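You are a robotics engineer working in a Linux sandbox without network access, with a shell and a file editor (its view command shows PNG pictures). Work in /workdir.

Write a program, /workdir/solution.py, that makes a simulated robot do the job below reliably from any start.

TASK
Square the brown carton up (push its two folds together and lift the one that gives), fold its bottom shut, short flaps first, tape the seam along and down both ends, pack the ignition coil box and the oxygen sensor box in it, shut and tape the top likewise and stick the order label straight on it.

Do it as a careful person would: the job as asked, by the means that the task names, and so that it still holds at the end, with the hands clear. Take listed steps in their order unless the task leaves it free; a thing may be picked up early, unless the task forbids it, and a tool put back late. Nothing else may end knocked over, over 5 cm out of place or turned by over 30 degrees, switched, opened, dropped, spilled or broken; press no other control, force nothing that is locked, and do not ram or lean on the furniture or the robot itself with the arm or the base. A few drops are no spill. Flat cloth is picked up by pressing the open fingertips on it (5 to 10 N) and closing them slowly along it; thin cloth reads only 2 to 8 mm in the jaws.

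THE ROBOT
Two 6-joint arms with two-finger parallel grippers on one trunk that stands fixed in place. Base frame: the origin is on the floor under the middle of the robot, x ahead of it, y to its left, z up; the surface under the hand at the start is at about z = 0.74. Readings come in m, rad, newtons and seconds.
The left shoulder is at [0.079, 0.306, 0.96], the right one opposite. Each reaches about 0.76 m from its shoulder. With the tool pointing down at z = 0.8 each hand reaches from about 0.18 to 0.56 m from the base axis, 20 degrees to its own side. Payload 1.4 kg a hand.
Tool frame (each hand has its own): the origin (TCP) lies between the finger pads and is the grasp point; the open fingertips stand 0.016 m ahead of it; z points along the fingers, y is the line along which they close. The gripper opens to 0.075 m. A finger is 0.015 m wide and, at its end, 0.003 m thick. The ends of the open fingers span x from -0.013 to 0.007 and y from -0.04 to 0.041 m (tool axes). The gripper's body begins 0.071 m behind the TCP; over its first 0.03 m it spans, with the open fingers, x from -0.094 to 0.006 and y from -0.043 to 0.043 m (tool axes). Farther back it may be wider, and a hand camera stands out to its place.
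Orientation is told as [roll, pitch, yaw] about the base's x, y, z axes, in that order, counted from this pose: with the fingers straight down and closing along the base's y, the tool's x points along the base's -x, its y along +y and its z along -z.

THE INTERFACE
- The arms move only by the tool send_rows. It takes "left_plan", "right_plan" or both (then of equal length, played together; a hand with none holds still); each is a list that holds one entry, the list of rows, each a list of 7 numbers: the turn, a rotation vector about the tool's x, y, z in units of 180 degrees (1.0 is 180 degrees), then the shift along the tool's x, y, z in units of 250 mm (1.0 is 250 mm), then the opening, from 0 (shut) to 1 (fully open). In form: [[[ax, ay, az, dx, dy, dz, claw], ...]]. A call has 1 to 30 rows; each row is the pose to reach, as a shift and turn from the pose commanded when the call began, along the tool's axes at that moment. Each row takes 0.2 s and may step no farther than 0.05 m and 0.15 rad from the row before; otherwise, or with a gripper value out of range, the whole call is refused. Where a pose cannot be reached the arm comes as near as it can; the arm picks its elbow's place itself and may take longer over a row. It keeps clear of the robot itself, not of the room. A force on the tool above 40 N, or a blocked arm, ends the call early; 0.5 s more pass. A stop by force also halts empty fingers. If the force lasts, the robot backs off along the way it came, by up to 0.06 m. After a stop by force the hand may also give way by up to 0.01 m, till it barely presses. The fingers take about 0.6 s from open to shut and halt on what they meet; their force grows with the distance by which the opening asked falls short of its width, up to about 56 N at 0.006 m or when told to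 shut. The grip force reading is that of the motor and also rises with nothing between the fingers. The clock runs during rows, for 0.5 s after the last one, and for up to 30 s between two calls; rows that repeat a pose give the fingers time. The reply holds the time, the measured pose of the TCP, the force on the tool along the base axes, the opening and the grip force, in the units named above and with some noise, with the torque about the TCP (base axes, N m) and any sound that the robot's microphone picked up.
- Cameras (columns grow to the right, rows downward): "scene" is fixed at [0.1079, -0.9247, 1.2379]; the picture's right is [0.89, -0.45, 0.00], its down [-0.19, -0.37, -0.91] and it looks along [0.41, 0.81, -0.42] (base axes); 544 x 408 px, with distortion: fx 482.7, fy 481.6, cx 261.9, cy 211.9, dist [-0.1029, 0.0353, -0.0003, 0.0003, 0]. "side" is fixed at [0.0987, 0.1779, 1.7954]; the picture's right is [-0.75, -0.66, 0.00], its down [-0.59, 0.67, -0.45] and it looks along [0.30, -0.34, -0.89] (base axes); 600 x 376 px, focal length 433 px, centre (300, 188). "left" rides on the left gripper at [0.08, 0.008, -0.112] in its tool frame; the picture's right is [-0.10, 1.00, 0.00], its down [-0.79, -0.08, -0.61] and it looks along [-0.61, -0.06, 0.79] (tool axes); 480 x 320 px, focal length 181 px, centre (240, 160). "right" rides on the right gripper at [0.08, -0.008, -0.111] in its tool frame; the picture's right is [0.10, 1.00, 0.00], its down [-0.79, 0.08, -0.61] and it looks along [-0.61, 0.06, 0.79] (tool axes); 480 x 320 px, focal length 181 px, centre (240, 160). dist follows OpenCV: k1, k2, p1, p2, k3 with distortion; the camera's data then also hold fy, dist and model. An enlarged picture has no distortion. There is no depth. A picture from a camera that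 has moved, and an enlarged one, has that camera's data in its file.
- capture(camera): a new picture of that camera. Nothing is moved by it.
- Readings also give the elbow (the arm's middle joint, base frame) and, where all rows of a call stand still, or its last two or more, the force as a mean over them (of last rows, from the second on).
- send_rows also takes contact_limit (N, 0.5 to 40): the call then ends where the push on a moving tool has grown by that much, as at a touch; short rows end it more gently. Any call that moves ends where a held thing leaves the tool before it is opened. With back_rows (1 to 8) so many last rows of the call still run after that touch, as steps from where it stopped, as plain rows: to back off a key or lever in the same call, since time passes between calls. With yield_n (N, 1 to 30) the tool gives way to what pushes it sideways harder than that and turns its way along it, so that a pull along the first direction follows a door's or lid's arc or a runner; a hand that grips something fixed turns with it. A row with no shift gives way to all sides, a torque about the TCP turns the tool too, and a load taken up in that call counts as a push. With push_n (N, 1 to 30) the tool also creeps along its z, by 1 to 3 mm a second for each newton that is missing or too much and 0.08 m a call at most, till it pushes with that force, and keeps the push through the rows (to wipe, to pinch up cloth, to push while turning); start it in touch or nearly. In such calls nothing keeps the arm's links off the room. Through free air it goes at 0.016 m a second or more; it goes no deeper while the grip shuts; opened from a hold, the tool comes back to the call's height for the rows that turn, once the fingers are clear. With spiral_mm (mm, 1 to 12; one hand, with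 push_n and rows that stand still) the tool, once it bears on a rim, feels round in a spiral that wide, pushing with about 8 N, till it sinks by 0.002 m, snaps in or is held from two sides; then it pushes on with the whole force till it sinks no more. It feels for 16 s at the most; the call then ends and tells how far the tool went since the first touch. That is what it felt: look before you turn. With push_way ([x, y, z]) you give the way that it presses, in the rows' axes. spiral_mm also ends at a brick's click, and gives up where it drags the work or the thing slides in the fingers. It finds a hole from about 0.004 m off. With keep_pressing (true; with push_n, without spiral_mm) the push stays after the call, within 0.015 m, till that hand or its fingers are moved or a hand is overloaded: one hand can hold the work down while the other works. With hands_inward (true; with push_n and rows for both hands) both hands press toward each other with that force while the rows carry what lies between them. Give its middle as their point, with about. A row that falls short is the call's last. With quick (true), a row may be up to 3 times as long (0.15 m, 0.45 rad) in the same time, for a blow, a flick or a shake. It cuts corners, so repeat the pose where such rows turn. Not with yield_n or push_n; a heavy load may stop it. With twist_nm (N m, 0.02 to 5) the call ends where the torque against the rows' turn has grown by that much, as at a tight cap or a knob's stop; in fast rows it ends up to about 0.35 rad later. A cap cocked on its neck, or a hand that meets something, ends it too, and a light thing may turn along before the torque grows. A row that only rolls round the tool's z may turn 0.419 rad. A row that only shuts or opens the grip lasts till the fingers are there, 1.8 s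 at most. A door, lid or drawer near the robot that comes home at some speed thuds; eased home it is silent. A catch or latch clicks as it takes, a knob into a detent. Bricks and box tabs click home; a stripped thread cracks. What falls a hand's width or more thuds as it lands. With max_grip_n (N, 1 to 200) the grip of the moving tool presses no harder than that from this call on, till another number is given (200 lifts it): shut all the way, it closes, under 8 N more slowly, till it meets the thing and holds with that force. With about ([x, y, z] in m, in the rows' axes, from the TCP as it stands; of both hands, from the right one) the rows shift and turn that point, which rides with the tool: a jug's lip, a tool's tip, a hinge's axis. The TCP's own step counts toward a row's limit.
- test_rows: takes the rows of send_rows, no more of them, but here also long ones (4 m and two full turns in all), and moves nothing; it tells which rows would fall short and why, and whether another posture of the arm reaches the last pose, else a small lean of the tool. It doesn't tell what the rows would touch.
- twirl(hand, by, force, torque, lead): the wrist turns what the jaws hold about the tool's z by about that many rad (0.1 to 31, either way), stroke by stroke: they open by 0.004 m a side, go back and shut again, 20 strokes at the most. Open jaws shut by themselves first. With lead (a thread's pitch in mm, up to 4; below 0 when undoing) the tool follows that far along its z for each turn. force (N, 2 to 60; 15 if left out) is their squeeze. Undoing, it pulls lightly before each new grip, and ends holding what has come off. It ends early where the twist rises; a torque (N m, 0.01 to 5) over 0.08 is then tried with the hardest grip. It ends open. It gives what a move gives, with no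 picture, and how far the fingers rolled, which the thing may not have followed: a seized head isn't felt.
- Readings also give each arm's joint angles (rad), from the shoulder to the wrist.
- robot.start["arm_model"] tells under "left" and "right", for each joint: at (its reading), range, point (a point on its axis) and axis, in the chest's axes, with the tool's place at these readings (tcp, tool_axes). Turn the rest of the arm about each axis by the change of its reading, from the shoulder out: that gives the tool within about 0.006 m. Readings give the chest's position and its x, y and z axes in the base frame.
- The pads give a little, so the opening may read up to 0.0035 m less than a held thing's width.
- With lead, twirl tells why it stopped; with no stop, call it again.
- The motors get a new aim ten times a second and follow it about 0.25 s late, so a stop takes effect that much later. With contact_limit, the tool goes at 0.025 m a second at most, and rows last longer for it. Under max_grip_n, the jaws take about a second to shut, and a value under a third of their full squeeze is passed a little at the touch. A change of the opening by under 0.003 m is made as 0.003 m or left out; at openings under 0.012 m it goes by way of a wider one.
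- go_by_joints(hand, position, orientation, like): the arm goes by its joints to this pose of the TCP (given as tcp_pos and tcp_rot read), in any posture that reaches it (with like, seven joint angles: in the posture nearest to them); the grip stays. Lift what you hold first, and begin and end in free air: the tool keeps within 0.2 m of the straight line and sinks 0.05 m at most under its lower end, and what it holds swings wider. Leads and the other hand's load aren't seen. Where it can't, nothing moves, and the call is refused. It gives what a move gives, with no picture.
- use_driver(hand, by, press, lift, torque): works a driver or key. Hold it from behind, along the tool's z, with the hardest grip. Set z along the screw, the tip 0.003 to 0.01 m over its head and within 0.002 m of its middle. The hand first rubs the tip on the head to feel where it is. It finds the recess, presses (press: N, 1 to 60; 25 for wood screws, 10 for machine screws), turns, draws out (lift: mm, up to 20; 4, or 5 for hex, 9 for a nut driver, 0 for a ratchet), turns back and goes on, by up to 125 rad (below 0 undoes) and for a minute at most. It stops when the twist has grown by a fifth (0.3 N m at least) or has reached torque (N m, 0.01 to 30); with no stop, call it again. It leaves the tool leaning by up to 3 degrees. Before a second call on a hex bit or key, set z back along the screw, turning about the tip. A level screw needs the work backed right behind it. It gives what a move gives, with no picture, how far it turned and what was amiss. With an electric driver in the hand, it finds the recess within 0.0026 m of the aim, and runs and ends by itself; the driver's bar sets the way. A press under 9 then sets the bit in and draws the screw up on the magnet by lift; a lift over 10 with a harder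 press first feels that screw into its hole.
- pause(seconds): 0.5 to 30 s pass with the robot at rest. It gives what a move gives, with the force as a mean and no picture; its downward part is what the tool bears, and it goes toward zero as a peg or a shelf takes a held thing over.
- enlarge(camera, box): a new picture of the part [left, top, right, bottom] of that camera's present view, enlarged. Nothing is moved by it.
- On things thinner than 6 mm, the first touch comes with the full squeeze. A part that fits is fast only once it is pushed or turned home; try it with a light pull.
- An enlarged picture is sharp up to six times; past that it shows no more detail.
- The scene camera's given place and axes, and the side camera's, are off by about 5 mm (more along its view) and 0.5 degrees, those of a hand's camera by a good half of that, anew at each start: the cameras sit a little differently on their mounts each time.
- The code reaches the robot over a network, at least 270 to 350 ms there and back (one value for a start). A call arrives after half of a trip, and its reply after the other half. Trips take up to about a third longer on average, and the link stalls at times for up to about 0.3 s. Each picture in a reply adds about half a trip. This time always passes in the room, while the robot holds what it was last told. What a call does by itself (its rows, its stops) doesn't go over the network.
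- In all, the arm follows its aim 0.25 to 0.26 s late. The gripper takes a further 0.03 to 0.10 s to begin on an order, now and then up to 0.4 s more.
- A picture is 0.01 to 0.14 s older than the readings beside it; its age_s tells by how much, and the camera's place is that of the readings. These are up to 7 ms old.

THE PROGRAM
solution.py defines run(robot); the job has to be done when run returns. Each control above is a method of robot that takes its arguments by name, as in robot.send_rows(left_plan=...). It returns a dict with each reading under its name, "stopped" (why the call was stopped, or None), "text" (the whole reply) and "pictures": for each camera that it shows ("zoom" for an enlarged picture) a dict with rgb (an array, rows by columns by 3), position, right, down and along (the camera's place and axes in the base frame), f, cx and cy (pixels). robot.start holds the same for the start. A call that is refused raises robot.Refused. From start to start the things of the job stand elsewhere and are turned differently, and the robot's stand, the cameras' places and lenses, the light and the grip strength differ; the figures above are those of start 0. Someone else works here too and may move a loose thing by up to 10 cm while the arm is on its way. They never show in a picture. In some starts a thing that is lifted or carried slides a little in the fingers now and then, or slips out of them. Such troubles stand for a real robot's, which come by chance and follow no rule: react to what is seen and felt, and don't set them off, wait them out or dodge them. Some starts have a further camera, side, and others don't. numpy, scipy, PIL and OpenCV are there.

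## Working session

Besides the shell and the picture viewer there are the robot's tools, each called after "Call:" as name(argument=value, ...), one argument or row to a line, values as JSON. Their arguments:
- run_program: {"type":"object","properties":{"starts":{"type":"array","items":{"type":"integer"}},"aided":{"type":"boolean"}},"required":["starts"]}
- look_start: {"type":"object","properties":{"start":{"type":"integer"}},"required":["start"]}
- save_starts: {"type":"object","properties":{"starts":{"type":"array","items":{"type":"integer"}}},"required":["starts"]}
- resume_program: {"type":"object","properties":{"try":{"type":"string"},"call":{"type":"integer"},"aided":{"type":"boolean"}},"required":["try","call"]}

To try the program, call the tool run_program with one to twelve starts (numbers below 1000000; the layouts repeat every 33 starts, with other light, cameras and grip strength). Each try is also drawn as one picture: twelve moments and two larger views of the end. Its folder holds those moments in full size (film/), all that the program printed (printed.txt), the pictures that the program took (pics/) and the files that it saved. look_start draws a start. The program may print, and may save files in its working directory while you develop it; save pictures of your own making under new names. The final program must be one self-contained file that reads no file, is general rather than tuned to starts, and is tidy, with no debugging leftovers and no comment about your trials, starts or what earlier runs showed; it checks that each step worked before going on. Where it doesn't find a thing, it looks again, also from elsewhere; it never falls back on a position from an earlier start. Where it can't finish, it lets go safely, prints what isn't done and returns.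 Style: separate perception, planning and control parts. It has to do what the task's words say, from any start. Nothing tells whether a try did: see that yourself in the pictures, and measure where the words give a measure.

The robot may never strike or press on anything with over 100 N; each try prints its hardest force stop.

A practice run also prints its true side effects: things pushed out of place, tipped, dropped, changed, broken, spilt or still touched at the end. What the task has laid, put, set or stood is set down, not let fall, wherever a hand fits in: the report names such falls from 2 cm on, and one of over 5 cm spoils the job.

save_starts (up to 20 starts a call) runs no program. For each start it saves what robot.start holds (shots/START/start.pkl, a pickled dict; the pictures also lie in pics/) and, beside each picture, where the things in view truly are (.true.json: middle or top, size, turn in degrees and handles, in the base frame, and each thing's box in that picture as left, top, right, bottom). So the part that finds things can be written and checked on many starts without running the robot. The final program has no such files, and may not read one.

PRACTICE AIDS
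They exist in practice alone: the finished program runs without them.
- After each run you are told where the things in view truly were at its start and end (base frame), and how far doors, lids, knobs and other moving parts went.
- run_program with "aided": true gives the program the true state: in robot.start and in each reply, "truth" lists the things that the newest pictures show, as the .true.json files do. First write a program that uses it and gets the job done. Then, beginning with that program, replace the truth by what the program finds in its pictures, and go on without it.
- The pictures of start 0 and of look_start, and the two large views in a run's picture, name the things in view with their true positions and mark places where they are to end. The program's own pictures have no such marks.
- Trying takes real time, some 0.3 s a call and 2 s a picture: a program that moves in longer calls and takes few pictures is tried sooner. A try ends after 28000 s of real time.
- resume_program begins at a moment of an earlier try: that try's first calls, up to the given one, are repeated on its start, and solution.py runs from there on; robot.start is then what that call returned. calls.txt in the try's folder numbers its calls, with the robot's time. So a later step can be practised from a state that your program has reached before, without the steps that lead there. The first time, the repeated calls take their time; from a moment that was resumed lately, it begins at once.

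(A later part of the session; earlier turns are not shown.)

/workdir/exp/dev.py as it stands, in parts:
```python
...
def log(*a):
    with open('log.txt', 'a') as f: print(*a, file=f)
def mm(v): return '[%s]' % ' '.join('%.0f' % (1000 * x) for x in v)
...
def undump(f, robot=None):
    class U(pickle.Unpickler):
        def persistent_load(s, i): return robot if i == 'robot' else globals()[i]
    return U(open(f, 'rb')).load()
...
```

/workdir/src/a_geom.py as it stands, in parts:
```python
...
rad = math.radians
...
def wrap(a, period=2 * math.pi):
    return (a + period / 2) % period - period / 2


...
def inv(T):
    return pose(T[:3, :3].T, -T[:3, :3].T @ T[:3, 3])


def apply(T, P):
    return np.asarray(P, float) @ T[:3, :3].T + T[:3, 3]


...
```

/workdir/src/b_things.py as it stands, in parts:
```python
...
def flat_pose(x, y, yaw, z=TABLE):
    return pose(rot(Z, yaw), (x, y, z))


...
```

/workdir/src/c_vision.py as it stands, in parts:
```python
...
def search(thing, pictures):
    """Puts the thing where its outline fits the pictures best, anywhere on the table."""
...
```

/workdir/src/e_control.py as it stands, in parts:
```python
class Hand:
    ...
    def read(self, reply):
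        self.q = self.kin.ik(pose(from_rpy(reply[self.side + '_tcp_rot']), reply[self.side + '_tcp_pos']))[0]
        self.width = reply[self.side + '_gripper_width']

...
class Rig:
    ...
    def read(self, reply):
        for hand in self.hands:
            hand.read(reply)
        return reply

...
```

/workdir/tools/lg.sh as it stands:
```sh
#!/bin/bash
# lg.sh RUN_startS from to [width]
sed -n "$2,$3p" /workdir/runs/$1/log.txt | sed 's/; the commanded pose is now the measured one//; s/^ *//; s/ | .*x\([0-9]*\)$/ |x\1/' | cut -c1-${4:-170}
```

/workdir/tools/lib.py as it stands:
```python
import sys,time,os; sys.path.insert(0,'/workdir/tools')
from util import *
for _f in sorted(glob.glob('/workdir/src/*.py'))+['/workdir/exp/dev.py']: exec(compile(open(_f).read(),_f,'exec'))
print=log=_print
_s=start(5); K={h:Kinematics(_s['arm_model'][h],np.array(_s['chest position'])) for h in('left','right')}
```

```bash
cd /workdir && sed -n 150,172p old/src_062/b_things.py; grep -n "Lifted\|in_hand\|regrasp" -r old/ | head; cat > /tmp/t1.py <<'E'
exec(open('/workdir/tools/lib.py').read())
import re
for s in (1,3,4,7,8,17,24,26,28,29,30):
    L=open('runs/063_start%d/log.txt'%s).read().split('\n')
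    for i,l in enumerate(L):
        if 'tape:1842' in l:
            m=int(re.search(r'm(\d+) ',L[i+1]).group(1))
            things,sp,pics,cal,TR=undump('runs/063_start%d/m%03d.pkl'%(s,m))
            g=TR['red tape gun']
            print(s,m,[p.camera for p in pics],{k:g[k] for k in g if k not in('name','box','size')}, l.split('|')[1][:32])
E
python3 /tmp/t1.py | cut -c1-260
```

```text
class Lifted(Thing):
    """A thing near a pose in space; the state is its shift and turn from there, about one of its points."""

    def __init__(self, thing, T, about):
        super().__init__(thing.name, thing.parts, [0] * 6)
        self.T, self.about = T, pose(np.eye(3), about)

    def poses(self, state):
        return [self.T @ self.about @ pose(from_rotvec(state[3:]), state[:3]) @ inv(self.about)] * len(self.parts)


LENGTH, WIDTH, HEIGHT, FLAP, BOARD = 0.21, 0.15, 0.101, 0.075, 0.0035
FRONT, RIGHT, BACK, LEFT = range(4)


def panels(opening, first, second):
    """Poses of the four walls and of the flaps at both ends, about the middle of the tube, whose axis is z.

    The long walls run along y. In a wall's frame y points outward; in a flap's frame z runs from its crease.
    """
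    across = vec(math.sin(opening), -math.cos(opening), 0) * WIDTH / 2
old/src_062/b_things.py:152:class Lifted(Thing):
old/src_061/b_things.py:148:class Lifted(Thing):
1 28 ['left', 'side', 'scene'] {'centre': [0.598, -0.248, 1.038], 'yaw': 130.0, 'tilt': 91, 'foot_top_z': [0.88, 1.195], 'handles': [[0.588, -0.242, 1.132]], 'when': 407.0} r [586 -217 1082] e[1 0 -4] F[2 
1 65 ['left', 'side', 'scene'] {'centre': [0.585, -0.264, 0.967], 'yaw': 119.0, 'tilt': 91, 'foot_top_z': [0.809, 1.124], 'handles': [[0.575, -0.258, 1.061]], 'when': 1062.8} r [575 -232 1013] e[-1 0 1] F[-0
1 72 ['left', 'side', 'scene'] {'centre': [0.59, -0.265, 0.961], 'yaw': 132.0, 'tilt': 91, 'foot_top_z': [0.804, 1.119], 'handles': [[0.58, -0.259, 1.056]], 'when': 1216.2} r [579 -235 1009] e[2 -1 -4] F[1
1 78 ['left', 'side', 'scene'] {'centre': [0.592, -0.263, 0.971], 'yaw': 109.0, 'tilt': 92, 'foot_top_z': [0.814, 1.128], 'handles': [[0.58, -0.257, 1.065]], 'when': 1311.1} r [577 -235 1017] e[1 -0 4] F[0 
1 84 ['left', 'side', 'scene'] {'centre': [0.585, -0.264, 0.967], 'yaw': 119.0, 'tilt': 91, 'foot_top_z': [0.809, 1.124], 'handles': [[0.575, -0.258, 1.061]], 'when': 1405.2} r [574 -234 1013] e[-2 1 0] F[0 
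3 26 ['left', 'scene', 'side'] {'centre': [0.591, -0.239, 1.042], 'yaw': 110.0, 'tilt': 92, 'foot_top_z': [0.885, 1.199], 'handles': [[0.579, -0.233, 1.136]], 'when': 389.4} r [583 -215 1089] e[-3 -0 3] F[1
3 71 ['left', 'scene', 'side'] {'centre': [0.588, -0.253, 0.961], 'yaw': 122.0, 'tilt': 91, 'foot_top_z': [0.804, 1.118], 'handles': [[0.578, -0.246, 1.055]], 'when': 1143.5} r [580 -232 1007] e[2 -0 -6] F[3
4 26 ['left', 'scene'] {'centre': [0.597, -0.24, 1.045], 'yaw': 112.0, 'tilt': 92, 'foot_top_z': [0.887, 1.202], 'handles': [[0.585, -0.234, 1.139]], 'when': 393.3} r [587 -214 1089] e[1 1 3] F[1 0
4 54 ['left', 'scene'] {'centre': [0.589, -0.255, 0.975], 'yaw': 102.0, 'tilt': 92, 'foot_top_z': [0.818, 1.131], 'handles': [[0.576, -0.249, 1.069]], 'when': 964.4} r [578 -233 1020] e[1 -2 8] F[-0
7 30 ['left', 'scene', 'side'] {'centre': [0.588, -0.248, 1.033], 'yaw': 126.0, 'tilt': 91, 'foot_top_z': [0.875, 1.19], 'handles': [[0.578, -0.242, 1.127]], 'when': 431.9} r [580 -220 1079] e[-3 1 -7] F[0
8 30 ['left', 'scene', 'side'] {'centre': [0.588, -0.242, 1.035], 'yaw': 131.0, 'tilt': 91, 'foot_top_z': [0.877, 1.192], 'handles': [[0.578, -0.236, 1.129]], 'when': 444.5} r [586 -215 1081] e[1 0 -5] F[3 
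8 58 ['left', 'scene', 'side'] {'centre': [0.575, -0.263, 0.963], 'yaw': 125.0, 'tilt': 91, 'foot_top_z': [0.806, 1.12], 'handles': [[0.565, -0.256, 1.057]], 'when': 1021.8} r [573 -235 1009] e[-1 -3 -4] F[
17 28 ['left', 'scene', 'side'] {'centre': [0.608, -0.252, 1.043], 'yaw': 116.0, 'tilt': 91, 'foot_top_z': [0.886, 1.2], 'handles': [[0.597, -0.246, 1.137]], 'when': 421.7} r [598 -226 1089] e[1 -0 3] F[-0
17 73 ['left', 'scene', 'side'] {'centre': [0.601, -0.256, 0.962], 'yaw': 126.0, 'tilt': 91, 'foot_top_z': [0.804, 1.12], 'handles': [[0.591, -0.25, 1.056]], 'when': 1073.8} r [593 -229 1009] e[-0 1 -4] F[2
24 42 ['left', 'scene', 'side'] {'centre': [0.598, -0.24, 1.04], 'yaw': 73.0, 'tilt': 96, 'foot_top_z': [0.882, 1.198], 'handles': [[0.581, -0.239, 1.134]], 'when': 524.3} r [593 -214 1087] e[3 3 1] F[-1 
24 50 ['left', 'scene', 'side'] {'centre': [0.603, -0.24, 1.04], 'yaw': 119.0, 'tilt': 91, 'foot_top_z': [0.883, 1.196], 'handles': [[0.591, -0.234, 1.134]], 'when': 679.5} r [597 -214 1085] e[1 1 -1] F[2 
24 58 ['left', 'scene', 'side'] {'centre': [0.603, -0.239, 1.042], 'yaw': 107.0, 'tilt': 92, 'foot_top_z': [0.885, 1.198], 'handles': [[0.59, -0.233, 1.136]], 'when': 775.3} r [598 -213 1085] e[0 2 -1] F[-1
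24 66 ['left', 'scene', 'side'] {'centre': [0.601, -0.237, 1.041], 'yaw': 84.0, 'tilt': 94, 'foot_top_z': [0.884, 1.199], 'handles': [[0.587, -0.234, 1.135]], 'when': 871.8} r [595 -213 1085] e[-3 1 -1] F[3
26 28 ['left', 'side', 'scene'] {'centre': [0.591, -0.239, 1.045], 'yaw': 112.0, 'tilt': 91, 'foot_top_z': [0.888, 1.201], 'handles': [[0.579, -0.233, 1.139]], 'when': 413.6} r [588 -215 1091] e[1 -1 5] F[-1
26 58 ['left', 'scene', 'side'] {'centre': [0.586, -0.249, 0.966], 'yaw': 122.0, 'tilt': 91, 'foot_top_z': [0.809, 1.123], 'handles': [[0.575, -0.243, 1.06]], 'when': 1009.4} r [581 -228 1014] e[1 -2 1] F[1 
28 26 ['left', 'scene', 'side'] {'centre': [0.611, -0.252, 1.045], 'yaw': 125.0, 'tilt': 91, 'foot_top_z': [0.889, 1.202], 'handles': [[0.6, -0.245, 1.14]], 'when': 384.3} r [611 -225 1092] e[-1 -2 6] F[1
28 54 ['left', 'scene', 'side'] {'centre': [0.607, -0.255, 0.96], 'yaw': 141.0, 'tilt': 90, 'foot_top_z': [0.803, 1.118], 'handles': [[0.598, -0.248, 1.055]], 'when': 935.4} r [609 -228 1009] e[1 -0 -3] F[2
29 33 ['left', 'scene', 'side'] {'centre': [0.591, -0.238, 1.047], 'yaw': 70.0, 'tilt': 95, 'foot_top_z': [0.89, 1.204], 'handles': [[0.574, -0.235, 1.141]], 'when': 467.1} r [579 -221 1090] e[-2 -0 4] F[2
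29 46 ['left', 'scene', 'side'] {'centre': [0.591, -0.242, 1.037], 'yaw': 69.0, 'tilt': 98, 'foot_top_z': [0.879, 1.196], 'handles': [[0.572, -0.244, 1.131]], 'when': 632.1} r [583 -220 1081] e[-0 1 -5] F[2
29 58 ['left', 'scene', 'side'] {'centre': [0.593, -0.244, 1.043], 'yaw': 93.0, 'tilt': 92, 'foot_top_z': [0.887, 1.199], 'handles': [[0.58, -0.237, 1.137]], 'when': 743.1} r [587 -221 1087] e[2 -0 1] F[2 
29 70 ['left', 'scene', 'side'] {'centre': [0.589, -0.248, 1.041], 'yaw': 111.0, 'tilt': 91, 'foot_top_z': [0.885, 1.198], 'handles': [[0.578, -0.242, 1.136]], 'when': 853.6} r [589 -219 1086] e[3 -0 -0] F[2Traceback (most recent call last):
  File "/tmp/t1.py", line 7, in <module>
    m=int(re.search(r'm(\d+) ',L[i+1]).group(1))
          ^^^^^^^^^^^^^^^^^^^^^^^^^^^^^^^^^^
AttributeError: 'NoneType' object has no attribute 'group'
```

```bash
cd /workdir && tools/lg.sh 063_start1 318 356 150 | sed 's/ C\[.*//' ; tools/lg.sh 063_start24 14 22 150| sed 's/ C\[.*//'; tools/lg.sh 063_start24 168 201 150| sed 's/ C\[.*//'
```

```text
m64 ok gun [460 -619] [25.2] E[-12 1] 0 t0 |x2
. 1050 c412 seize:1593 |r [421 -654 752] e[-3 3 -2] F[-0 1 1] w75.1
. 1052 c413 seize:1594 |r [421 -656 748] e[-3 1 -6] F[0 0 1] w21.8
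. 1054 c414 take:1603 |r [420 -652 778] e[-4 5 -6] F[-1 3 -5] w21.8
. 1063 c416 tape:1842 |r [575 -232 1013] e[-1 0 1] F[-0 1 -4] w21.8
m65 ok carton [413 -116] [49.9 90.7 46.3 88.7 45.4 86.5] E[-12 -1 0] -0 t90 lw=89 ft=45 rt=87 bt=45 lt=87 |x0
. 1071 c420 tape:1845 |l [361 -73 847] e[-6 4 -0] F[-0 -0 19] w29.6
TEXT send_rows ['heard: rip']
. 1075 c421 tape:1847 |r [545 -209 980] e[-3 1 -5] F[6 -4 -3] w21.8
FEEL [-2 6 -4]
TEXT send_rows ['heard: rip']
TEXT send_rows ['heard: rip']
. 1084 c423 tape:1849 |r [508 -179 1044] e[-1 -2 -7] F[1 0 3] w21.8
FEEL [-4 2 -6]
TEXT send_rows ['heard: rip, rip']
. 1087 c424 tape:1851 |r [440 -120 1046] e[3 -3 1] F[3 -0 5] w21.8
. 1096 c426 tape:1852 |l [446 -67 846] e[-3 6 1] F[1 -0 20] w0.0
TEXT send_rows ['heard: rip, rip, rip, rip']
. 1103 c427 tape:1853 |r [266 27 1007] e[4 -4 -2] F[1 -2 3] w21.8
FEEL [-3 -9 1]
. 1107 c428 tape:1855 |r [203 79 950] e[2 -3 -3] F[-0 -0 -3] w21.8
. 1109 c429 tape:1856 |l [445 -67 844] e[-4 6 -0] F[2 -2 19] w0.0
. 1111 c430 tape:1857 |r [220 62 947] e[3 -7 -6] F[-4 4 -3] w21.8
FEEL [-9 -10 -2]
TEXT send_rows ['heard: snap, rip, snap, rip, snap, rip, snap']
. 1116 c431 tape:1859 |r [277 16 974] e[-3 1 3] F[-8 4 -4] w21.8
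. 1117 c432 tape:1860 |l [446 -68 846] e[-3 5 1] F[-1 -1 18] w0.0
. 1125 c434 tape:1861 |r [375 -62 1118] e[3 0 -3] F[-1 -1 -6] w21.8
. 1130 c435 tape:1862 |l [376 29 905] e[-0 2 2] F[2 -2 0] w0.0
. 1138 c437 put:1611 |r [423 -653 784] e[-2 4 -0] F[-2 2 -4] w21.8
. 1141 c438 put:1612 |r [422 -657 748] e[-2 -1 -4] F[-0 -3 2] w21.8
. 1143 c439 release:1606 |r [420 -655 747] e[-4 1 -5] F[-2 1 0] w74.5
. 1144 c440 leave:1618 |r [419 -655 825] e[-5 2 -9] F[-0 -0 -1] w74.5
. 1147 c441 watch:1501 |l [349 96 1101] e[-1 4 2] F[0 0 -0] w74.5
. 1154 c442 check_tape:1870 |r [530 -350 829] e[-2 -2 -2] F[0 -0 1] w74.5
m66 ok carton [419 -116] [50.3 90.0 90.0 90.0 90.0 90.0] E[-6 -1 0] 0 t90 lw=89 ft=90 rt=90 bt=90 lt=90 |x25
TAPE 46 44 43 55 53 52 53 52 51 49 49 47 46 45 4 -2 13 50
PRINT Trying to tape the top: a stretch of the seam is bare [('tape', 1864), ('check_tape', 1873)]
. 1157 c446 let_go:1541 |r [525 -350 825] e[-5 0 -4] F[-6 2 -1] w74.5
. 32 c15 watch:1501 |l [352 90 1095] e[3 -2 -3] F[0 -0 2] w75.0
. 35 c16 seize:1590 |r [538 -661 843] e[2 -1 -5] F[-1 2 0] w75.0
m8 ok gun [570 -625] [21.5] E[-2 6] 0 t0 |x0
. 38 c19 seize:1593 |r [535 -661 764] e[-2 -2 7] F[-1 2 1] w75.0
. 40 c20 seize:1594 |r [535 -661 764] e[-1 -1 6] F[-1 0 2] w21.9
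TEXT send_rows ['stopped in row 6 (right hand): the held thing left the tool']
. 44 c22 take:1603 |r [548 -658 823] e[-1 0 -1] F[1 0 1] w0.0
PRINT Trying to lay the gun ready: stopped in row 6 (right hand): the held thing left the tool [('park_gun', 1660), ('carry', 1627), ('take', 1603), (
. 45 c23 let_go:1541 |r [545 -656 820] e[-2 2 -3] F[2 -2 -1] w0.0
. 516 c219 take:1603 |r [452 -671 776] e[-4 3 -8] F[-0 0 -5] w21.9
. 524 c221 tape:1842 |r [593 -214 1087] e[3 3 1] F[-1 0 -4] w21.9
m42 ok carton [422 -106] [52.0 88.9 40.5 89.0 45.8 86.6] E[-2 0 -1] 0 t90 lw=89 fb=40 rb=87 bb=45 lb=87 |x1
. 533 c225 tape:1845 |l [369 -69 920] e[-6 -0 -0] F[-1 1 20] w29.6
TEXT send_rows ['heard: rip']
. 537 c226 tape:1847 |r [559 -195 1053] e[-1 -1 -5] F[6 -4 -2] w21.9
FEEL [-4 4 -4]
TEXT send_rows ['heard: rip']
TEXT send_rows ['heard: rip']
. 546 c228 tape:1849 |r [522 -166 1125] e[0 -2 1] F[-1 -0 3] w21.9
FEEL [-1 -1 1]
TEXT send_rows ['heard: rip, rip']
. 549 c229 tape:1851 |r [450 -112 1127] e[3 -5 1] F[2 -1 5] w21.9
. 557 c231 tape:1852 |l [453 -60 920] e[-4 2 2] F[-0 -0 18] w0.0
TEXT send_rows ['heard: rip, rip, rip, rip']
. 564 c232 tape:1853 |r [272 29 1083] e[4 -5 -7] F[1 1 3] w21.9
FEEL [-9 -13 -1]
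TEXT send_rows ['heard: rip']
. 569 c233 tape:1855 |r [206 82 1029] e[2 -1 -2] F[0 -0 -2] w21.9
. 570 c234 tape:1856 |l [452 -59 919] e[-5 2 1] F[1 -1 19] w0.0
TEXT send_rows ['heard: rip']
. 573 c235 tape:1857 |r [223 67 1032] e[3 -3 0] F[-5 4 -5] w21.9
FEEL [-3 -5 2]
TEXT send_rows ['heard: rip, snap']
. 577 c236 tape:1859 |r [283 24 1058] e[0 2 8] F[-6 5 -4] w21.9
. 578 c237 tape:1860 |l [456 -62 920] e[-1 -0 2] F[-2 0 18] w0.0
. 586 c239 tape:1861 |r [379 -53 1196] e[2 -1 -3] F[-1 1 -4] w21.9
. 591 c240 tape:1862 |l [380 35 977] e[-0 -1 1] F[2 0 -0] w0.0
. 600 c242 put:1611 |r [449 -674 789] e[-7 -0 5] F[1 -1 -4] w21.9
. 602 c243 put:1612 |r [459 -676 754] e[3 -3 2] F[-0 0 0] w21.9
TEXT send_rows ["right hand out of reach, approached as far as the arm can: row 1 (row 1: the arm can't take that pose from this posture; short by 0.0
. 606 c245 release:1606 |r [459 -677 754] e[0 0 0] F[1 -1 -1] w74.7
PRINT Trying to tape the bottom: an arm fell short of its aim [('tape', 1863), ('put', 1614), ('leave', 1617), ('release', 1606)]
. 607 c246 let_go:1541 |l [379 35 977] e[-1 -0 0] F[2 -1 0] w0.0
```

```bash
cd /workdir && ls runs/063_start29/pics | sed -n '1,400p' | grep -E "^(19[4-8]|20[5-9])_.*png" | tr '\n' ' '; grep -n -E "^ *19[3-8]" runs/063_start29/calls.txt | cut -c1-80; ls old; grep -l "Lifted" runs/*/solution.py 2>/dev/null | head -3
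```

```text
194_left.png 195_right.png 196_side.png 198_left.png 207_left.png 208_right.png 209_side.png 193:193 463.4 s send_rows
194:194 467.1 s send_rows
195:195 467.6 s capture
196:196 468.0 s capture
197:197 468.5 s capture
198:198 474.9 s send_rows
exp
src
src_061
src_062
runs/055_start13/solution.py
runs/055_start21/solution.py
runs/056_start13/solution.py
```

View /workdir/runs/063_start29/m033.jpg

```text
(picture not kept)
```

```bash
cd /workdir && grep -n "Lifted" -B6 -A8 runs/056_start13/solution.py | sed -n '16,40p' | cut -c1-170; cat > /tmp/t2.py <<'E'
import json,glob,numpy as np
for s in (29,28):
    out=[]
    for f in sorted(glob.glob('/workdir/runs/063_start%d/pics/*.json'%s)):
        d=json.load(open(f)); n=f.split('/')[-1][:-5]
        if 'right' in n and d['position'][0]>.55 and d['position'][1]>-.3: out.append((n,np.round(d['position'],3).tolist()))
    print(s,out[:5])
E
python3 /tmp/t2.py; ls runs/063_start29/pics | grep png | sed -n 150,185p | tr '\n' ' '
```

```text
--
1669-    for n in ['left wall'] + ['%s %s flap' % (a, e) for e in ('bottom', 'top') for a in ('front', 'right', 'back', 'left')]:
1670-        t = fresh('brown carton ' + n)
1671-        if t and abs(t['now']) > 1.5 and (end in n or 'wall' in n): s += ' %s=%.0f' % (''.join(w[0] for w in n.split()[:2]), t['now'])
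1672-    return s
1673-def versus(t):
1674-    s = '%s %s %s' % (t.name.split()[-2 if 'box' in t.name else -1], mm(t.state[:2]), dg(t.state[2:]))
1675:    if isinstance(t, Lifted):
1676-        s = 'lifted %s %s' % (mm(t.state[:3]), dg(t.state[3:])); x = fresh('red tape gun' if 'gun' in t.name else t.name)
1677-        if x: s += ' E%s tilt %s' % (mm(apply(t.poses(t.state)[0], (0, 0, x['size'][2] / 2)) - x['centre']), x['tilt'])
1678-    elif isinstance(t, Carton):
1679-        P = t.poses(t.state); E = [min((T[:3, 3] - x['centre'] for T in P[:4]), key=np.linalg.norm) for x in map(fresh, ('brown carton', 'brown carton back wall', 'b
1680-        x = fresh('brown carton')
1681-        if E: s += ' E%s' % mm(np.mean(E, 0))
1682-        if x: s += ' %.0f t%s' % (wrap(math.degrees(t.state[2]) - x['yaw'] - 90, 180), x['tilt'])
1683-        s += flaps_truth('top' if t.stance == 2 else '')
29 []
28 []
385_scene.png 391_left.png 392_scene.png 393_side.png 410_scene.png 411_right.png 412_left.png 413_side.png 416_scene.png 417_right.png 418_left.png 419_side.png 422_scene.png 423_right.png 424_left.png 425_side.png 428_scene.png 429_right.png 430_left.png 431_side.png 434_right.png 435_scene.png 449_scene.png 450_right.png 451_left.png 452_side.png 455_scene.png 456_right.png 457_left.png 458_side.png 461_scene.png 462_right.png 463_left.png 464_side.png 467_scene.png 468_right.png 
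```

```bash
cd /workdir && tools/lg.sh 063_start7 199 208 170 | sed 's/ C\[.*//' ; echo; tools/lg.sh 063_start1 227 235 170| sed 's/ C\[.*//'; echo; tools/lg.sh 063_start3 190 221 190 | sed 's/ C\[[^]]*\]//'
```

```text
. 636 c252 watch:1501 |l [414 292 1105] e[-2 0 6] F[-2 -1 -1] w74.9
. 641 c253 seize:1590 |r [366 99 851] e[-0 -1 1] F[-1 -3 -1] w74.6
m39 ok coil [360 101] [-15.0] E[-9 1] -0 t0 |x4
. 644 c256 seize:1593 |r [364 100 761] e[-1 1 0] F[0 -0 1] w74.6
. 648 c257 seize:1594 |r [364 99 758] e[-1 -1 -3] F[-1 0 0] w50.9
. 649 c258 take:1603 |r [364 97 784] e[-1 -3 -7] F[0 1 -4] w50.9
. 654 c259 pack:1924 |r [438 -243 972] e[-2 -1 -4] F[1 0 -2] w50.9
m40 ok carton [417 -232] [12.9 91.2 1.4 2.9 -1.2 0.8] E[-8 -5 0] -0 t90 lw=89 |x10
. 654 c262 pack:1927 |r [438 -242 972] e[-2 -0 -4] F[1 0 -2] w50.9
PRINT Trying to pack the first box: a pose is out of the right hand's reach [('pack', 1927), ('go', 1481), ('move', 1429), ('play', 2062)]

. 712 c286 seize:1590 |r [493 -9 847] e[1 1 1] F[-2 -1 -1] w74.8
m44 ok sensor [498 -13] [-45.7] E[-1 -4] -1 t0 |x0
. 715 c288 seize:1593 |r [504 -15 758] e[3 1 3] F[0 -0 1] w74.8
. 719 c289 seize:1594 |r [502 -17 755] e[1 -0 -0] F[-1 -1 -0] w43.9
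. 720 c290 take:1603 |r [501 -18 779] e[-0 -2 -6] F[-0 0 -3] w43.9
. 725 c291 pack:1924 |r [415 -244 966] e[2 0 1] F[1 0 0] w43.9
m45 ok carton [414 -224] [13.4 91.0 1.3 -0.1 0.2 1.2] E[-13 -1 0] 0 t90 lw=89 |x4
. 725 c294 pack:1927 |r [414 -244 966] e[2 0 1] F[1 0 0] w43.9
PRINT Trying to pack the second box: a pose is out of the right hand's reach [('pack', 1927), ('go', 1481), ('move', 1429), ('play', 2062)]

. 626 c239 release:1606 |r [461 -238 772] e[0 -1 -0] F[0 0 1] w53.8 -76 t90 lw=90
. 630 c240 pack:1931 |r [439 -242 966] e[-1 -0 -4] F[-1 0 -1] w53.8 -76 t90 lw=90
m37 ok carton [415 -224] [13.4 90.4 1.0 -0.3 1.6 2.3] E[-5 0 0] -1 t90 lw=90 |x1
INSIDE oxygen sensor box 1.10
STEP 14 pack the second box t=630 call=243 real=1498
. 638 c244 watch:1501 |r [333 -290 1021] e[-0 -2 -3] F[-0 1 -0] w74.8 -76 t90 lw=90
. 640 c245 seize:1590 |l [386 322 847] e[-1 4 -3] F[-0 -0 -0] w74.8 -76 t90 lw=90
m38 ok coil [386 321] [-59.6] E[-3 -3] -1 t0 |x1
. 644 c248 seize:1593 |l [383 321 760] e[-3 1 0] F[0 1 1] w74.8 -76 t90 lw=90
. 648 c249 seize:1594 |l [383 322 757] e[-3 2 -2] F[-1 -0 1] w50.8 -76 t90 lw=90
. 649 c250 take:1603 |l [384 322 789] e[-2 2 -1] F[-0 0 -3] w50.8 -76 t90 lw=90
. 656 c251 put:1611 |l [380 120 792] e[-0 1 2] F[-0 0 -2] w50.8 -76 t90 lw=90
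. 658 c252 put:1612 |l [375 118 758] e[-5 -1 -0] F[-1 0 2] w50.8 -76 t90 lw=90
. 661 c253 release:1606 |l [376 119 758] e[-5 -0 0] F[0 0 -1] w74.8 -76 t90 lw=90
. 662 c254 leave:1618 |l [379 117 838] e[-1 -3 -2] F[-0 -1 -1] w74.8 -76 t90 lw=90
m39 ok coil [377 118] [-59.9] E[-3 -3] 0 t0 |x0
. 666 c257 watch:1501 |l [347 90 1093] e[-3 -3 -6] F[-0 -0 -1] w74.8 -76 t90 lw=90
. 669 c258 watch:1501 |l [407 238 1101] e[-4 -1 2] F[-2 -0 -1] w74.8 -76 t90 lw=90
. 674 c259 seize:1590 |r [377 123 855] e[3 1 4] F[-1 -2 -0] w74.8 -76 t90 lw=90
m40 ok coil [376 121] [-59.8] E[-4 0] 0 t0 |x3
. 677 c262 seize:1593 |r [369 123 759] e[-4 -2 -1] F[-1 -2 1] w74.8 -76 t90 lw=90
. 681 c263 seize:1594 |r [370 124 757] e[-3 -1 -3] F[1 -1 1] w50.8 -76 t90 lw=90
. 682 c264 take:1603 |r [367 122 781] e[-6 -3 -10] F[1 1 -4] w50.8 -76 t90 lw=90
. 690 c265 pack:1924 |r [409 -245 966] e[-5 1 -5] F[-1 -1 -4] w50.8 -76 t90 lw=90
m41 ok carton [416 -226] [13.1 90.4 0.3 0.1 2.3 3.5] E[-4 -2 0] -1 t90 lw=90 |x2
. 695 c269 pack:1927 |r [418 -246 893] e[3 1 3] F[1 1 -2] w50.8 -76 t90 lw=90
. 699 c270 pack:1928 |r [422 -248 796] e[14 0 24] F[-2 0 10] w50.8 -76 t90 lw=90
PRINT Trying to pack the second box: something holds the right hand back [('pack', 1928), ('go', 1483)]
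. 704 c271 let_go:1537 |r [424 -247 946] e[2 1 0] F[-0 0 -4] w50.8 -76 t90 lw=90
. 712 c272 put:1611 |r [379 132 796] e[6 7 5] F[-2 -2 -2] w50.8 -76 t90 lw=90
. 714 c273 put:1612 |r [373 125 760] e[-0 -0 1] F[-4 -4 -1] w50.8 -76 t90 lw=90
. 716 c274 release:1606 |r [373 124 760] e[0 -1 2] F[-2 -2 1] w74.8 -76 t90 lw=90
```

```bash
cd /workdir && cat > /tmp/t1.py <<'E'
exec(open('/workdir/tools/lib.py').read())
import re
for s in (1,3,4,8,17,26,28):
    L=open('runs/063_start%d/log.txt'%s).read().split('\n')
    for i,l in enumerate(L):
        if 'INSIDE' in l:
            m=int(re.search(r'm(\d+) ',L[i-1]).group(1))
            things,sp,pics,cal,TR=undump('runs/063_start%d/m%03d.pkl'%(s,m))
            c=np.mean([TR[n]['centre'] for n in ('brown carton','brown carton back wall')],0); F=flat_pose(c[0],c[1],rad(TR['brown carton']['yaw']+90))
            e=[x.split('|')[1].split('w')[0].split('e')[1] for x in L[i-6:i] if 'pack:1928' in x]
            print(s,l.split()[2],e,[(n.split()[1],mm(apply(inv(F),TR[n]['centre'])),round(wrap(TR[n]['yaw']-TR['brown carton']['yaw'],90)),TR[n]['tilt']) for n in('ignition coil box','oxygen sensor box') if np.linalg.norm(TR[n]['centre'][:2]-c[:2])<.1])
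E
python3 /tmp/t1.py | cut -c1-260
```

```text
1 coil ['[2 -0 2] F[0 -0 -2] '] [('coil', '[43 -15 30]', -3, 0)]
1 sensor ['[2 -1 1] F[-0 -0 -1] '] [('coil', '[44 -14 30]', -3, 0), ('sensor', '[-13 13 27]', 1, 0)]
3 sensor ['[-2 -2 -1] F[0 2 0] '] [('sensor', '[42 -19 27]', -2, 0)]
3 coil ['[-1 -3 1] F[0 0 -1] '] [('coil', '[-11 -18 30]', 0, 0), ('sensor', '[46 -20 27]', -2, 0)]
4 coil ['[-3 -0 -1] F[-0 0 -2] '] [('coil', '[39 15 30]', 1, 0)]
4 sensor ['[-1 -3 0] F[0 -0 -0] '] [('coil', '[44 15 30]', 1, 0), ('sensor', '[-14 -19 27]', 0, 0)]
8 coil ['[1 2 2] F[-0 0 -2] '] [('coil', '[44 -12 30]', 2, 0)]
8 sensor ['[-2 0 2] F[1 -0 0] '] [('coil', '[45 -11 30]', 2, 0), ('sensor', '[-15 -13 27]', -2, 0)]
17 coil ['[-3 -1 4] F[0 1 -2] '] [('coil', '[38 -16 30]', 0, 0)]
17 sensor ['[1 1 5] F[0 0 0] '] [('coil', '[42 -16 30]', -2, 0), ('sensor', '[-15 -14 27]', 0, 0)]
26 sensor ['[0 -0 1] F[0 1 0] '] [('sensor', '[44 -16 27]', 1, 0)]
26 coil ['[1 1 0] F[0 -1 -1] '] [('coil', '[-11 -14 30]', 0, 0), ('sensor', '[46 -16 27]', 0, 0)]
28 coil ['[2 0 3] F[-0 0 -2] '] [('coil', '[41 14 30]', 0, 0)]
28 sensor ['[0 0 2] F[1 -1 -0] '] [('coil', '[44 15 30]', 1, 0), ('sensor', '[-15 -18 27]', 1, 0)]
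```

```bash
cd /workdir && tools/lg.sh 063_start3 246 259 170 | sed 's/ C\[[^]]*\]//'; tools/lg.sh 063_start3 364 380 170 | sed 's/ C\[.*//'
```

```text
. 788 c307 pack:1927 |r [423 -252 890] e[-1 -2 -0] F[-0 0 -2] w50.8 -76 t90 lw=90
. 792 c308 pack:1928 |r [415 -253 773] e[-1 -3 1] F[0 0 -1] w50.8 -76 t90 lw=90
. 794 c309 release:1606 |r [416 -255 774] e[-1 -4 1] F[-1 -0 0] w60.9 -76 t90 lw=90
. 798 c310 pack:1931 |r [427 -252 973] e[3 -3 3] F[1 1 0] w60.9 -76 t90 lw=90
m51 ok carton [423 -228] [13.4 90.6 -0.1 -0.7 1.4 2.2] E[-5 -1 0] -1 t90 lw=90 |x1
INSIDE ignition coil box 1.04
STEP 15 fold the right top flap t=798 call=313 real=1826
. 802 c314 watch:1501 |l [347 89 1096] e[-2 -3 -3] F[0 -0 -1] w74.8 -76 t90 lw=90
. 805 c315 fold_short:1773 |r [458 -350 962] e[-1 -0 1] F[0 0 0] w0.0 -76 t90 lw=90
m52 ok carton [421 -229] [13.4 90.6 0.3 0.1 0.8 2.3] E[-6 -2 0] -1 t90 lw=90 |x1
. 817 c320 fold_short:1776 |r [436 -289 809] e[-0 -3 0] F[-0 2 5] w0.0 -76 t90 lw=90 rt=127
. 846 c322 fold_short:1782 |r [436 -284 940] e[1 -2 -1] F[0 0 -0] w0.0 -76 t90 lw=90 rt=77
m53 ok carton [422 -227] [13.8 90.5 -0.0 62.2 1.2 3.4] E[-6 -0 0] -0 t90 lw=90 rt=77 |x2
PRINT Trying to fold the right top flap: the flap has sprung back [('fold_short', 1785)]
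. 1236 c457 check_tape:1870 |r [532 -352 827] e[-2 -5 -4] F[1 -1 -0] w75.0
m72 ok carton [413 -114] [50.6 90.0 90.0 90.0 90.0 90.0] E[-4 -0 0] 1 t90 lw=90 ft=90 rt=90 bt=90 lt=90 |x6
TAPE 39 38 41 52 45 42 41 39 37 36 36 36 38 40 44 51 49 49
STEP 20 lay the label on t=1236 call=460 real=2795
. 1241 c461 watch:1501 |r [330 -287 1021] e[-2 2 -3] F[1 -1 1] w75.0
. 1246 c462 lay_label:1951 |l [426 218 866] e[-5 1 1] F[1 -1 1] w35.7
m73 ok label [510 231] [0.9] E[-4 -0] -0 t0 |x5
. 1251 c466 lay_label:1954 |l [471 229 814] e[1 -1 -1] F[-1 0 2] w35.7
. 1253 c467 lay_label:1955 |l [474 229 822] e[4 -2 7] F[-1 -0 3] w0.2
. 1257 c468 lay_label:1956 |l [462 227 993] e[2 -1 -2] F[0 1 -1] w0.2
. 1261 c469 lay_label:1957 |l [358 -120 980] e[0 -2 -4] F[-2 2 -0] w0.2
. 1269 c471 lay_label:1958 |l [315 -97 922] e[3 1 -3] F[1 -2 -2] w15.3
STEP 21 press the label down t=1269 call=471 real=2866
. 1274 c472 press_label:1964 |l [344 -108 924] e[1 -3 1] F[-2 2 -0] w74.8
m74 NO label [389 -143] [-39.4] E[38 -8] 1 t73 |x2
m75 NO label [666 -96] [45.0] E[315 39] -5 t73 |x1
PRINT Trying to press the label down: the order label is not to be seen [('press_label', 1965), ('see', 1507)]
```

View /workdir/runs/063_start3/m074.jpg

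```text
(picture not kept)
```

```bash
cd /workdir && for s in 4 8 17 26 28; do grep -E "lay_label:195[458]| label \[" runs/063_start$s/log.txt | tail -5 | sed 's/ C\[.*//; s/^ *//; s/|.*x[0-9]*$//' | cut -c1-90; echo; done
```

```text
. 1072 c390 lay_label:1954 |l [559 247 814] e[-0 0 -1] F[-1 1 2] w35.7 lw=89 ft=90 rt=90 b
. 1074 c391 lay_label:1955 |l [560 247 818] e[1 -0 3] F[-2 0 2] w0.0 lw=89 ft=90 rt=90 bt=
. 1090 c395 lay_label:1958 |l [322 -86 925] e[1 -1 0] F[0 -1 -0] w15.0 lw=89 ft=90 rt=90 b
m57 ok label [378 -136] [-44.3] E[-7 -2] 1 t0 
m58 ok label [378 -137] [-44.4] E[-7 -3] 1 t0 

. 1128 c423 lay_label:1954 |l [590 51 816] e[1 0 1] F[-1 -0 1] w35.8
. 1130 c424 lay_label:1955 |l [591 51 819] e[2 -0 4] F[-0 1 2] w0.0
. 1146 c428 lay_label:1958 |l [319 -83 922] e[1 1 -2] F[0 -0 -0] w15.1
m61 ok label [377 -138] [-41.9] E[-0 2] 0 t1 
m62 ok label [377 -139] [-42.5] E[-0 1] -1 t0 

. 1183 c444 lay_label:1954 |l [609 212 816] e[1 3 1] F[-2 1 0] w35.9
. 1185 c445 lay_label:1955 |l [610 211 818] e[2 3 3] F[-3 0 2] w0.2
. 1202 c449 lay_label:1958 |l [337 -85 923] e[2 1 -1] F[2 -2 -2] w15.2
m76 ok label [399 -145] [-39.0] E[-7 2] -0 t0 
m77 ok label [398 -146] [-39.3] E[-8 1] -0 t0 

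. 1118 c419 lay_label:1954 |l [616 140 815] e[1 -1 0] F[-1 1 1] w35.9
. 1120 c420 lay_label:1955 |l [618 139 818] e[2 -2 3] F[-2 -1 1] w0.4
. 1136 c424 lay_label:1958 |l [321 -84 925] e[1 -1 0] F[1 -1 -2] w15.2
m61 ok label [389 -137] [-38.8] E[0 -1] 0 t2 
m62 ok label [388 -138] [-39.1] E[-1 -2] -0 t0 

. 1042 c385 lay_label:1954 |l [593 311 817] e[1 0 2] F[-2 0 1] w35.7
. 1044 c386 lay_label:1955 |l [593 311 820] e[1 0 5] F[-7 1 3] w0.0
. 1061 c390 lay_label:1958 |l [350 -85 925] e[1 -2 0] F[0 0 -1] w15.0
m57 ok label [415 -141] [-39.4] E[3 2] 1 t1 
m58 ok label [414 -143] [-39.6] E[2 0] 0 t0 
```

```bash
cd /workdir && tools/lg.sh 063_start25 38 54 175 | sed 's/ t[0-9]* / /'; echo; grep -A1 -E "watch:1501 \|r" runs/063_start*/log.txt | grep -E " m[0-9]+ ok carton" | grep -E "t0 lw" | sed 's#runs/063_start##; s#/log.txt-##' | awk '!s[$1]++' | cut -c1-62; echo;  tools/lg.sh 063_start30 2 9 175 | cut -c1-60; tools/lg.sh 063_start30 185 190 200 | sed 's/ C\[.*//'
```

```text
. 91 c42 slide_carton:1696 |l [386 -155 788] e[-0 0 1] F[-1 1 0] w0.0 lw=2
. 94 c43 slide_carton:1696 |r [428 -443 788] e[7 -0 1] F[1 0 1] w0.0 lw=2
. 103 c45 slide_carton:1697 |l [322 -93 787] e[-6 2 -10] F[-0 -1 0] w0.0 |r [464 -346 790] e[-8 -1 -7] F[-0 0 -1] w0.0 lw=2
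m12 ok carton [405 -237] [2.8 2.4 0.0 -0.0 0.0 -0.0] E[-1 1 0] -0 lw=2 |x9
STEP 4 square the carton up t=103 call=48 real=220
. 108 c49 square_up:1710 |l [394 -39 822] e[-2 -0 -10] F[1 -1 -1] w0.0 C[403 -163 742] -87 lw=2
. 111 c50 square_up:1711 |r [411 -435 834] e[-4 2 -0] F[-1 1 1] w7.9 C[403 -163 742] -87 lw=2
m13 ok carton [406 -238] [2.9 2.4 0.0 0.0 -0.0 -0.0] E[-1 0 0] -0 lw=2 |x12
. 118 c54 square_up:1714 |l [396 -63 746] e[-0 -8 4] F[-1 6 4] w0.0 |r [434 -428 747] e[18 -5 3] F[3 -9 7] w7.6 C[403 -169 742] -87 lw=2
. 129 c56 square_up:1718 |l [396 -56 745] e[0 7 -2] F[0 3 6] w0.0 |r [423 -271 892] e[-2 -27 3] F[1 -8 19] w8.6 C[393 -169 743] -86 lw=93 lt=4
. 132 c57 square_up:1719 |l [390 77 883] e[1 -0 -3] F[0 -1 0] w0.0 C[393 -169 742] -86 lw=99
. 135 c58 watch:1501 |l [351 90 1064] e[0 1 -3] F[0 -0 0] w74.9 C[393 -169 742] -86 lw=99
. 144 c60 square_up:1722 |r [422 -261 930] e[-3 1 -4] F[-1 -0 -1] w7.9 C[356 -212 767] -80 lw=95 rt=-2
. 147 c61 watch:1501 |r [332 -287 1021] e[-1 1 -3] F[1 0 0] w74.9 C[346 -179 742] -77 lw=86
m14 ok carton [361 -252] [12.7 85.8 0.0 0.0 -0.0 -0.0] E[-1 0 -0] -0 lw=86 |x4
STEP 5 stand it on end t=147 call=64 real=325
. 153 c65 stand_up:1741 |r [228 -219 1038] e[0 -1 1] F[0 0 -0] w74.9 C[346 -179 742] -77 lw=86

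1  m14 ok carton [433 -173] [1.0 86.4 0.0 0.0 -0.0 -0.0] E[-13
17  m14 ok carton [467 -186] [2.2 86.4 -0.0 0.0 0.0 -0.0] E[-1
24  m28 ok carton [437 -190] [1.0 86.7 0.0 0.0 0.0 -0.0] E[-5 
25  m14 ok carton [361 -252] [12.7 85.8 0.0 0.0 -0.0 -0.0] E[-
26  m14 ok carton [450 -184] [-4.8 86.6 0.0 0.0 -0.0 -0.0] E[-
28  m12 ok carton [461 -180] [6.0 86.6 -0.0 0.0 -0.0 -0.0] E[-
29  m19 ok carton [425 -211] [2.5 86.4 0.0 0.0 0.0 -0.0] E[-4 
3  m12 ok carton [431 -171] [4.5 86.9 0.0 0.0 0.0 -0.0] E[-6 -
30  m12 ok carton [429 -187] [3.1 86.4 -0.0 0.0 -0.0 -0.0] E[-
4  m12 ok carton [442 -169] [-1.2 86.5 0.0 0.0 -0.0 -0.0] E[-1
7  m16 ok carton [414 -215] [1.4 86.3 -0.0 0.0 -0.0 -0.0] E[-8
8  m16 ok carton [436 -179] [0.0 86.7 0.0 0.0 0.0 -0.0] E[-2 1

. 4 c3 look_round:1526 |l [313 174 1054] e[-1 1 -1] F[2 0 1]
. 8 c4 look_round:1526 |r [321 -425 1053] e[1 1 3] F[1 0 2] 
. 12 c9 look_round:1526 |l [357 -12 1059] e[-2 -1 2] F[-1 2 
. 14 c10 look_round:1526 |r [371 -444 1031] e[-2 -0 -3] F[-2
m1 ok carton [355 -128] [14.0 2.0 0.0 0.0 0.0 -0.0] E[-3 -3 
m2 ok coil [226 158] [-77.6] E[-3 -4] -1 t0 |x2
m3 ok sensor [379 146] [-54.7] E[-3 -4] -1 t0 |x1
m4 ok label [512 162] [-16.8] E[-5 -5] -1 t0 |x2
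m37 ok coil [204 93] [-97.2] E[-4 -3] -0 t0 |x1
. 597 c236 draw_near:1641 |l [249 152 856] e[-0 -1 -3] F[1 -1 1] w0.0
m38 ok coil [207 92] [-97.6] E[-1 -4] -1 t0 |x4
TEXT send_rows ["left hand out of reach, approached as far as the arm can: row 16 (row 16: the arm would meet the robot's body; short by 0.01 m and 0.0 rad)"]
. 604 c241 draw_near:1644 |l [215 156 771] e[1 0 0] F[-0 1 -0] w0.0
PRINT Trying to pack the first box: an arm fell short of its aim [('pack', 1921), ('carry', 1630), ('draw_near', 1644), ('go', 1481)]
```

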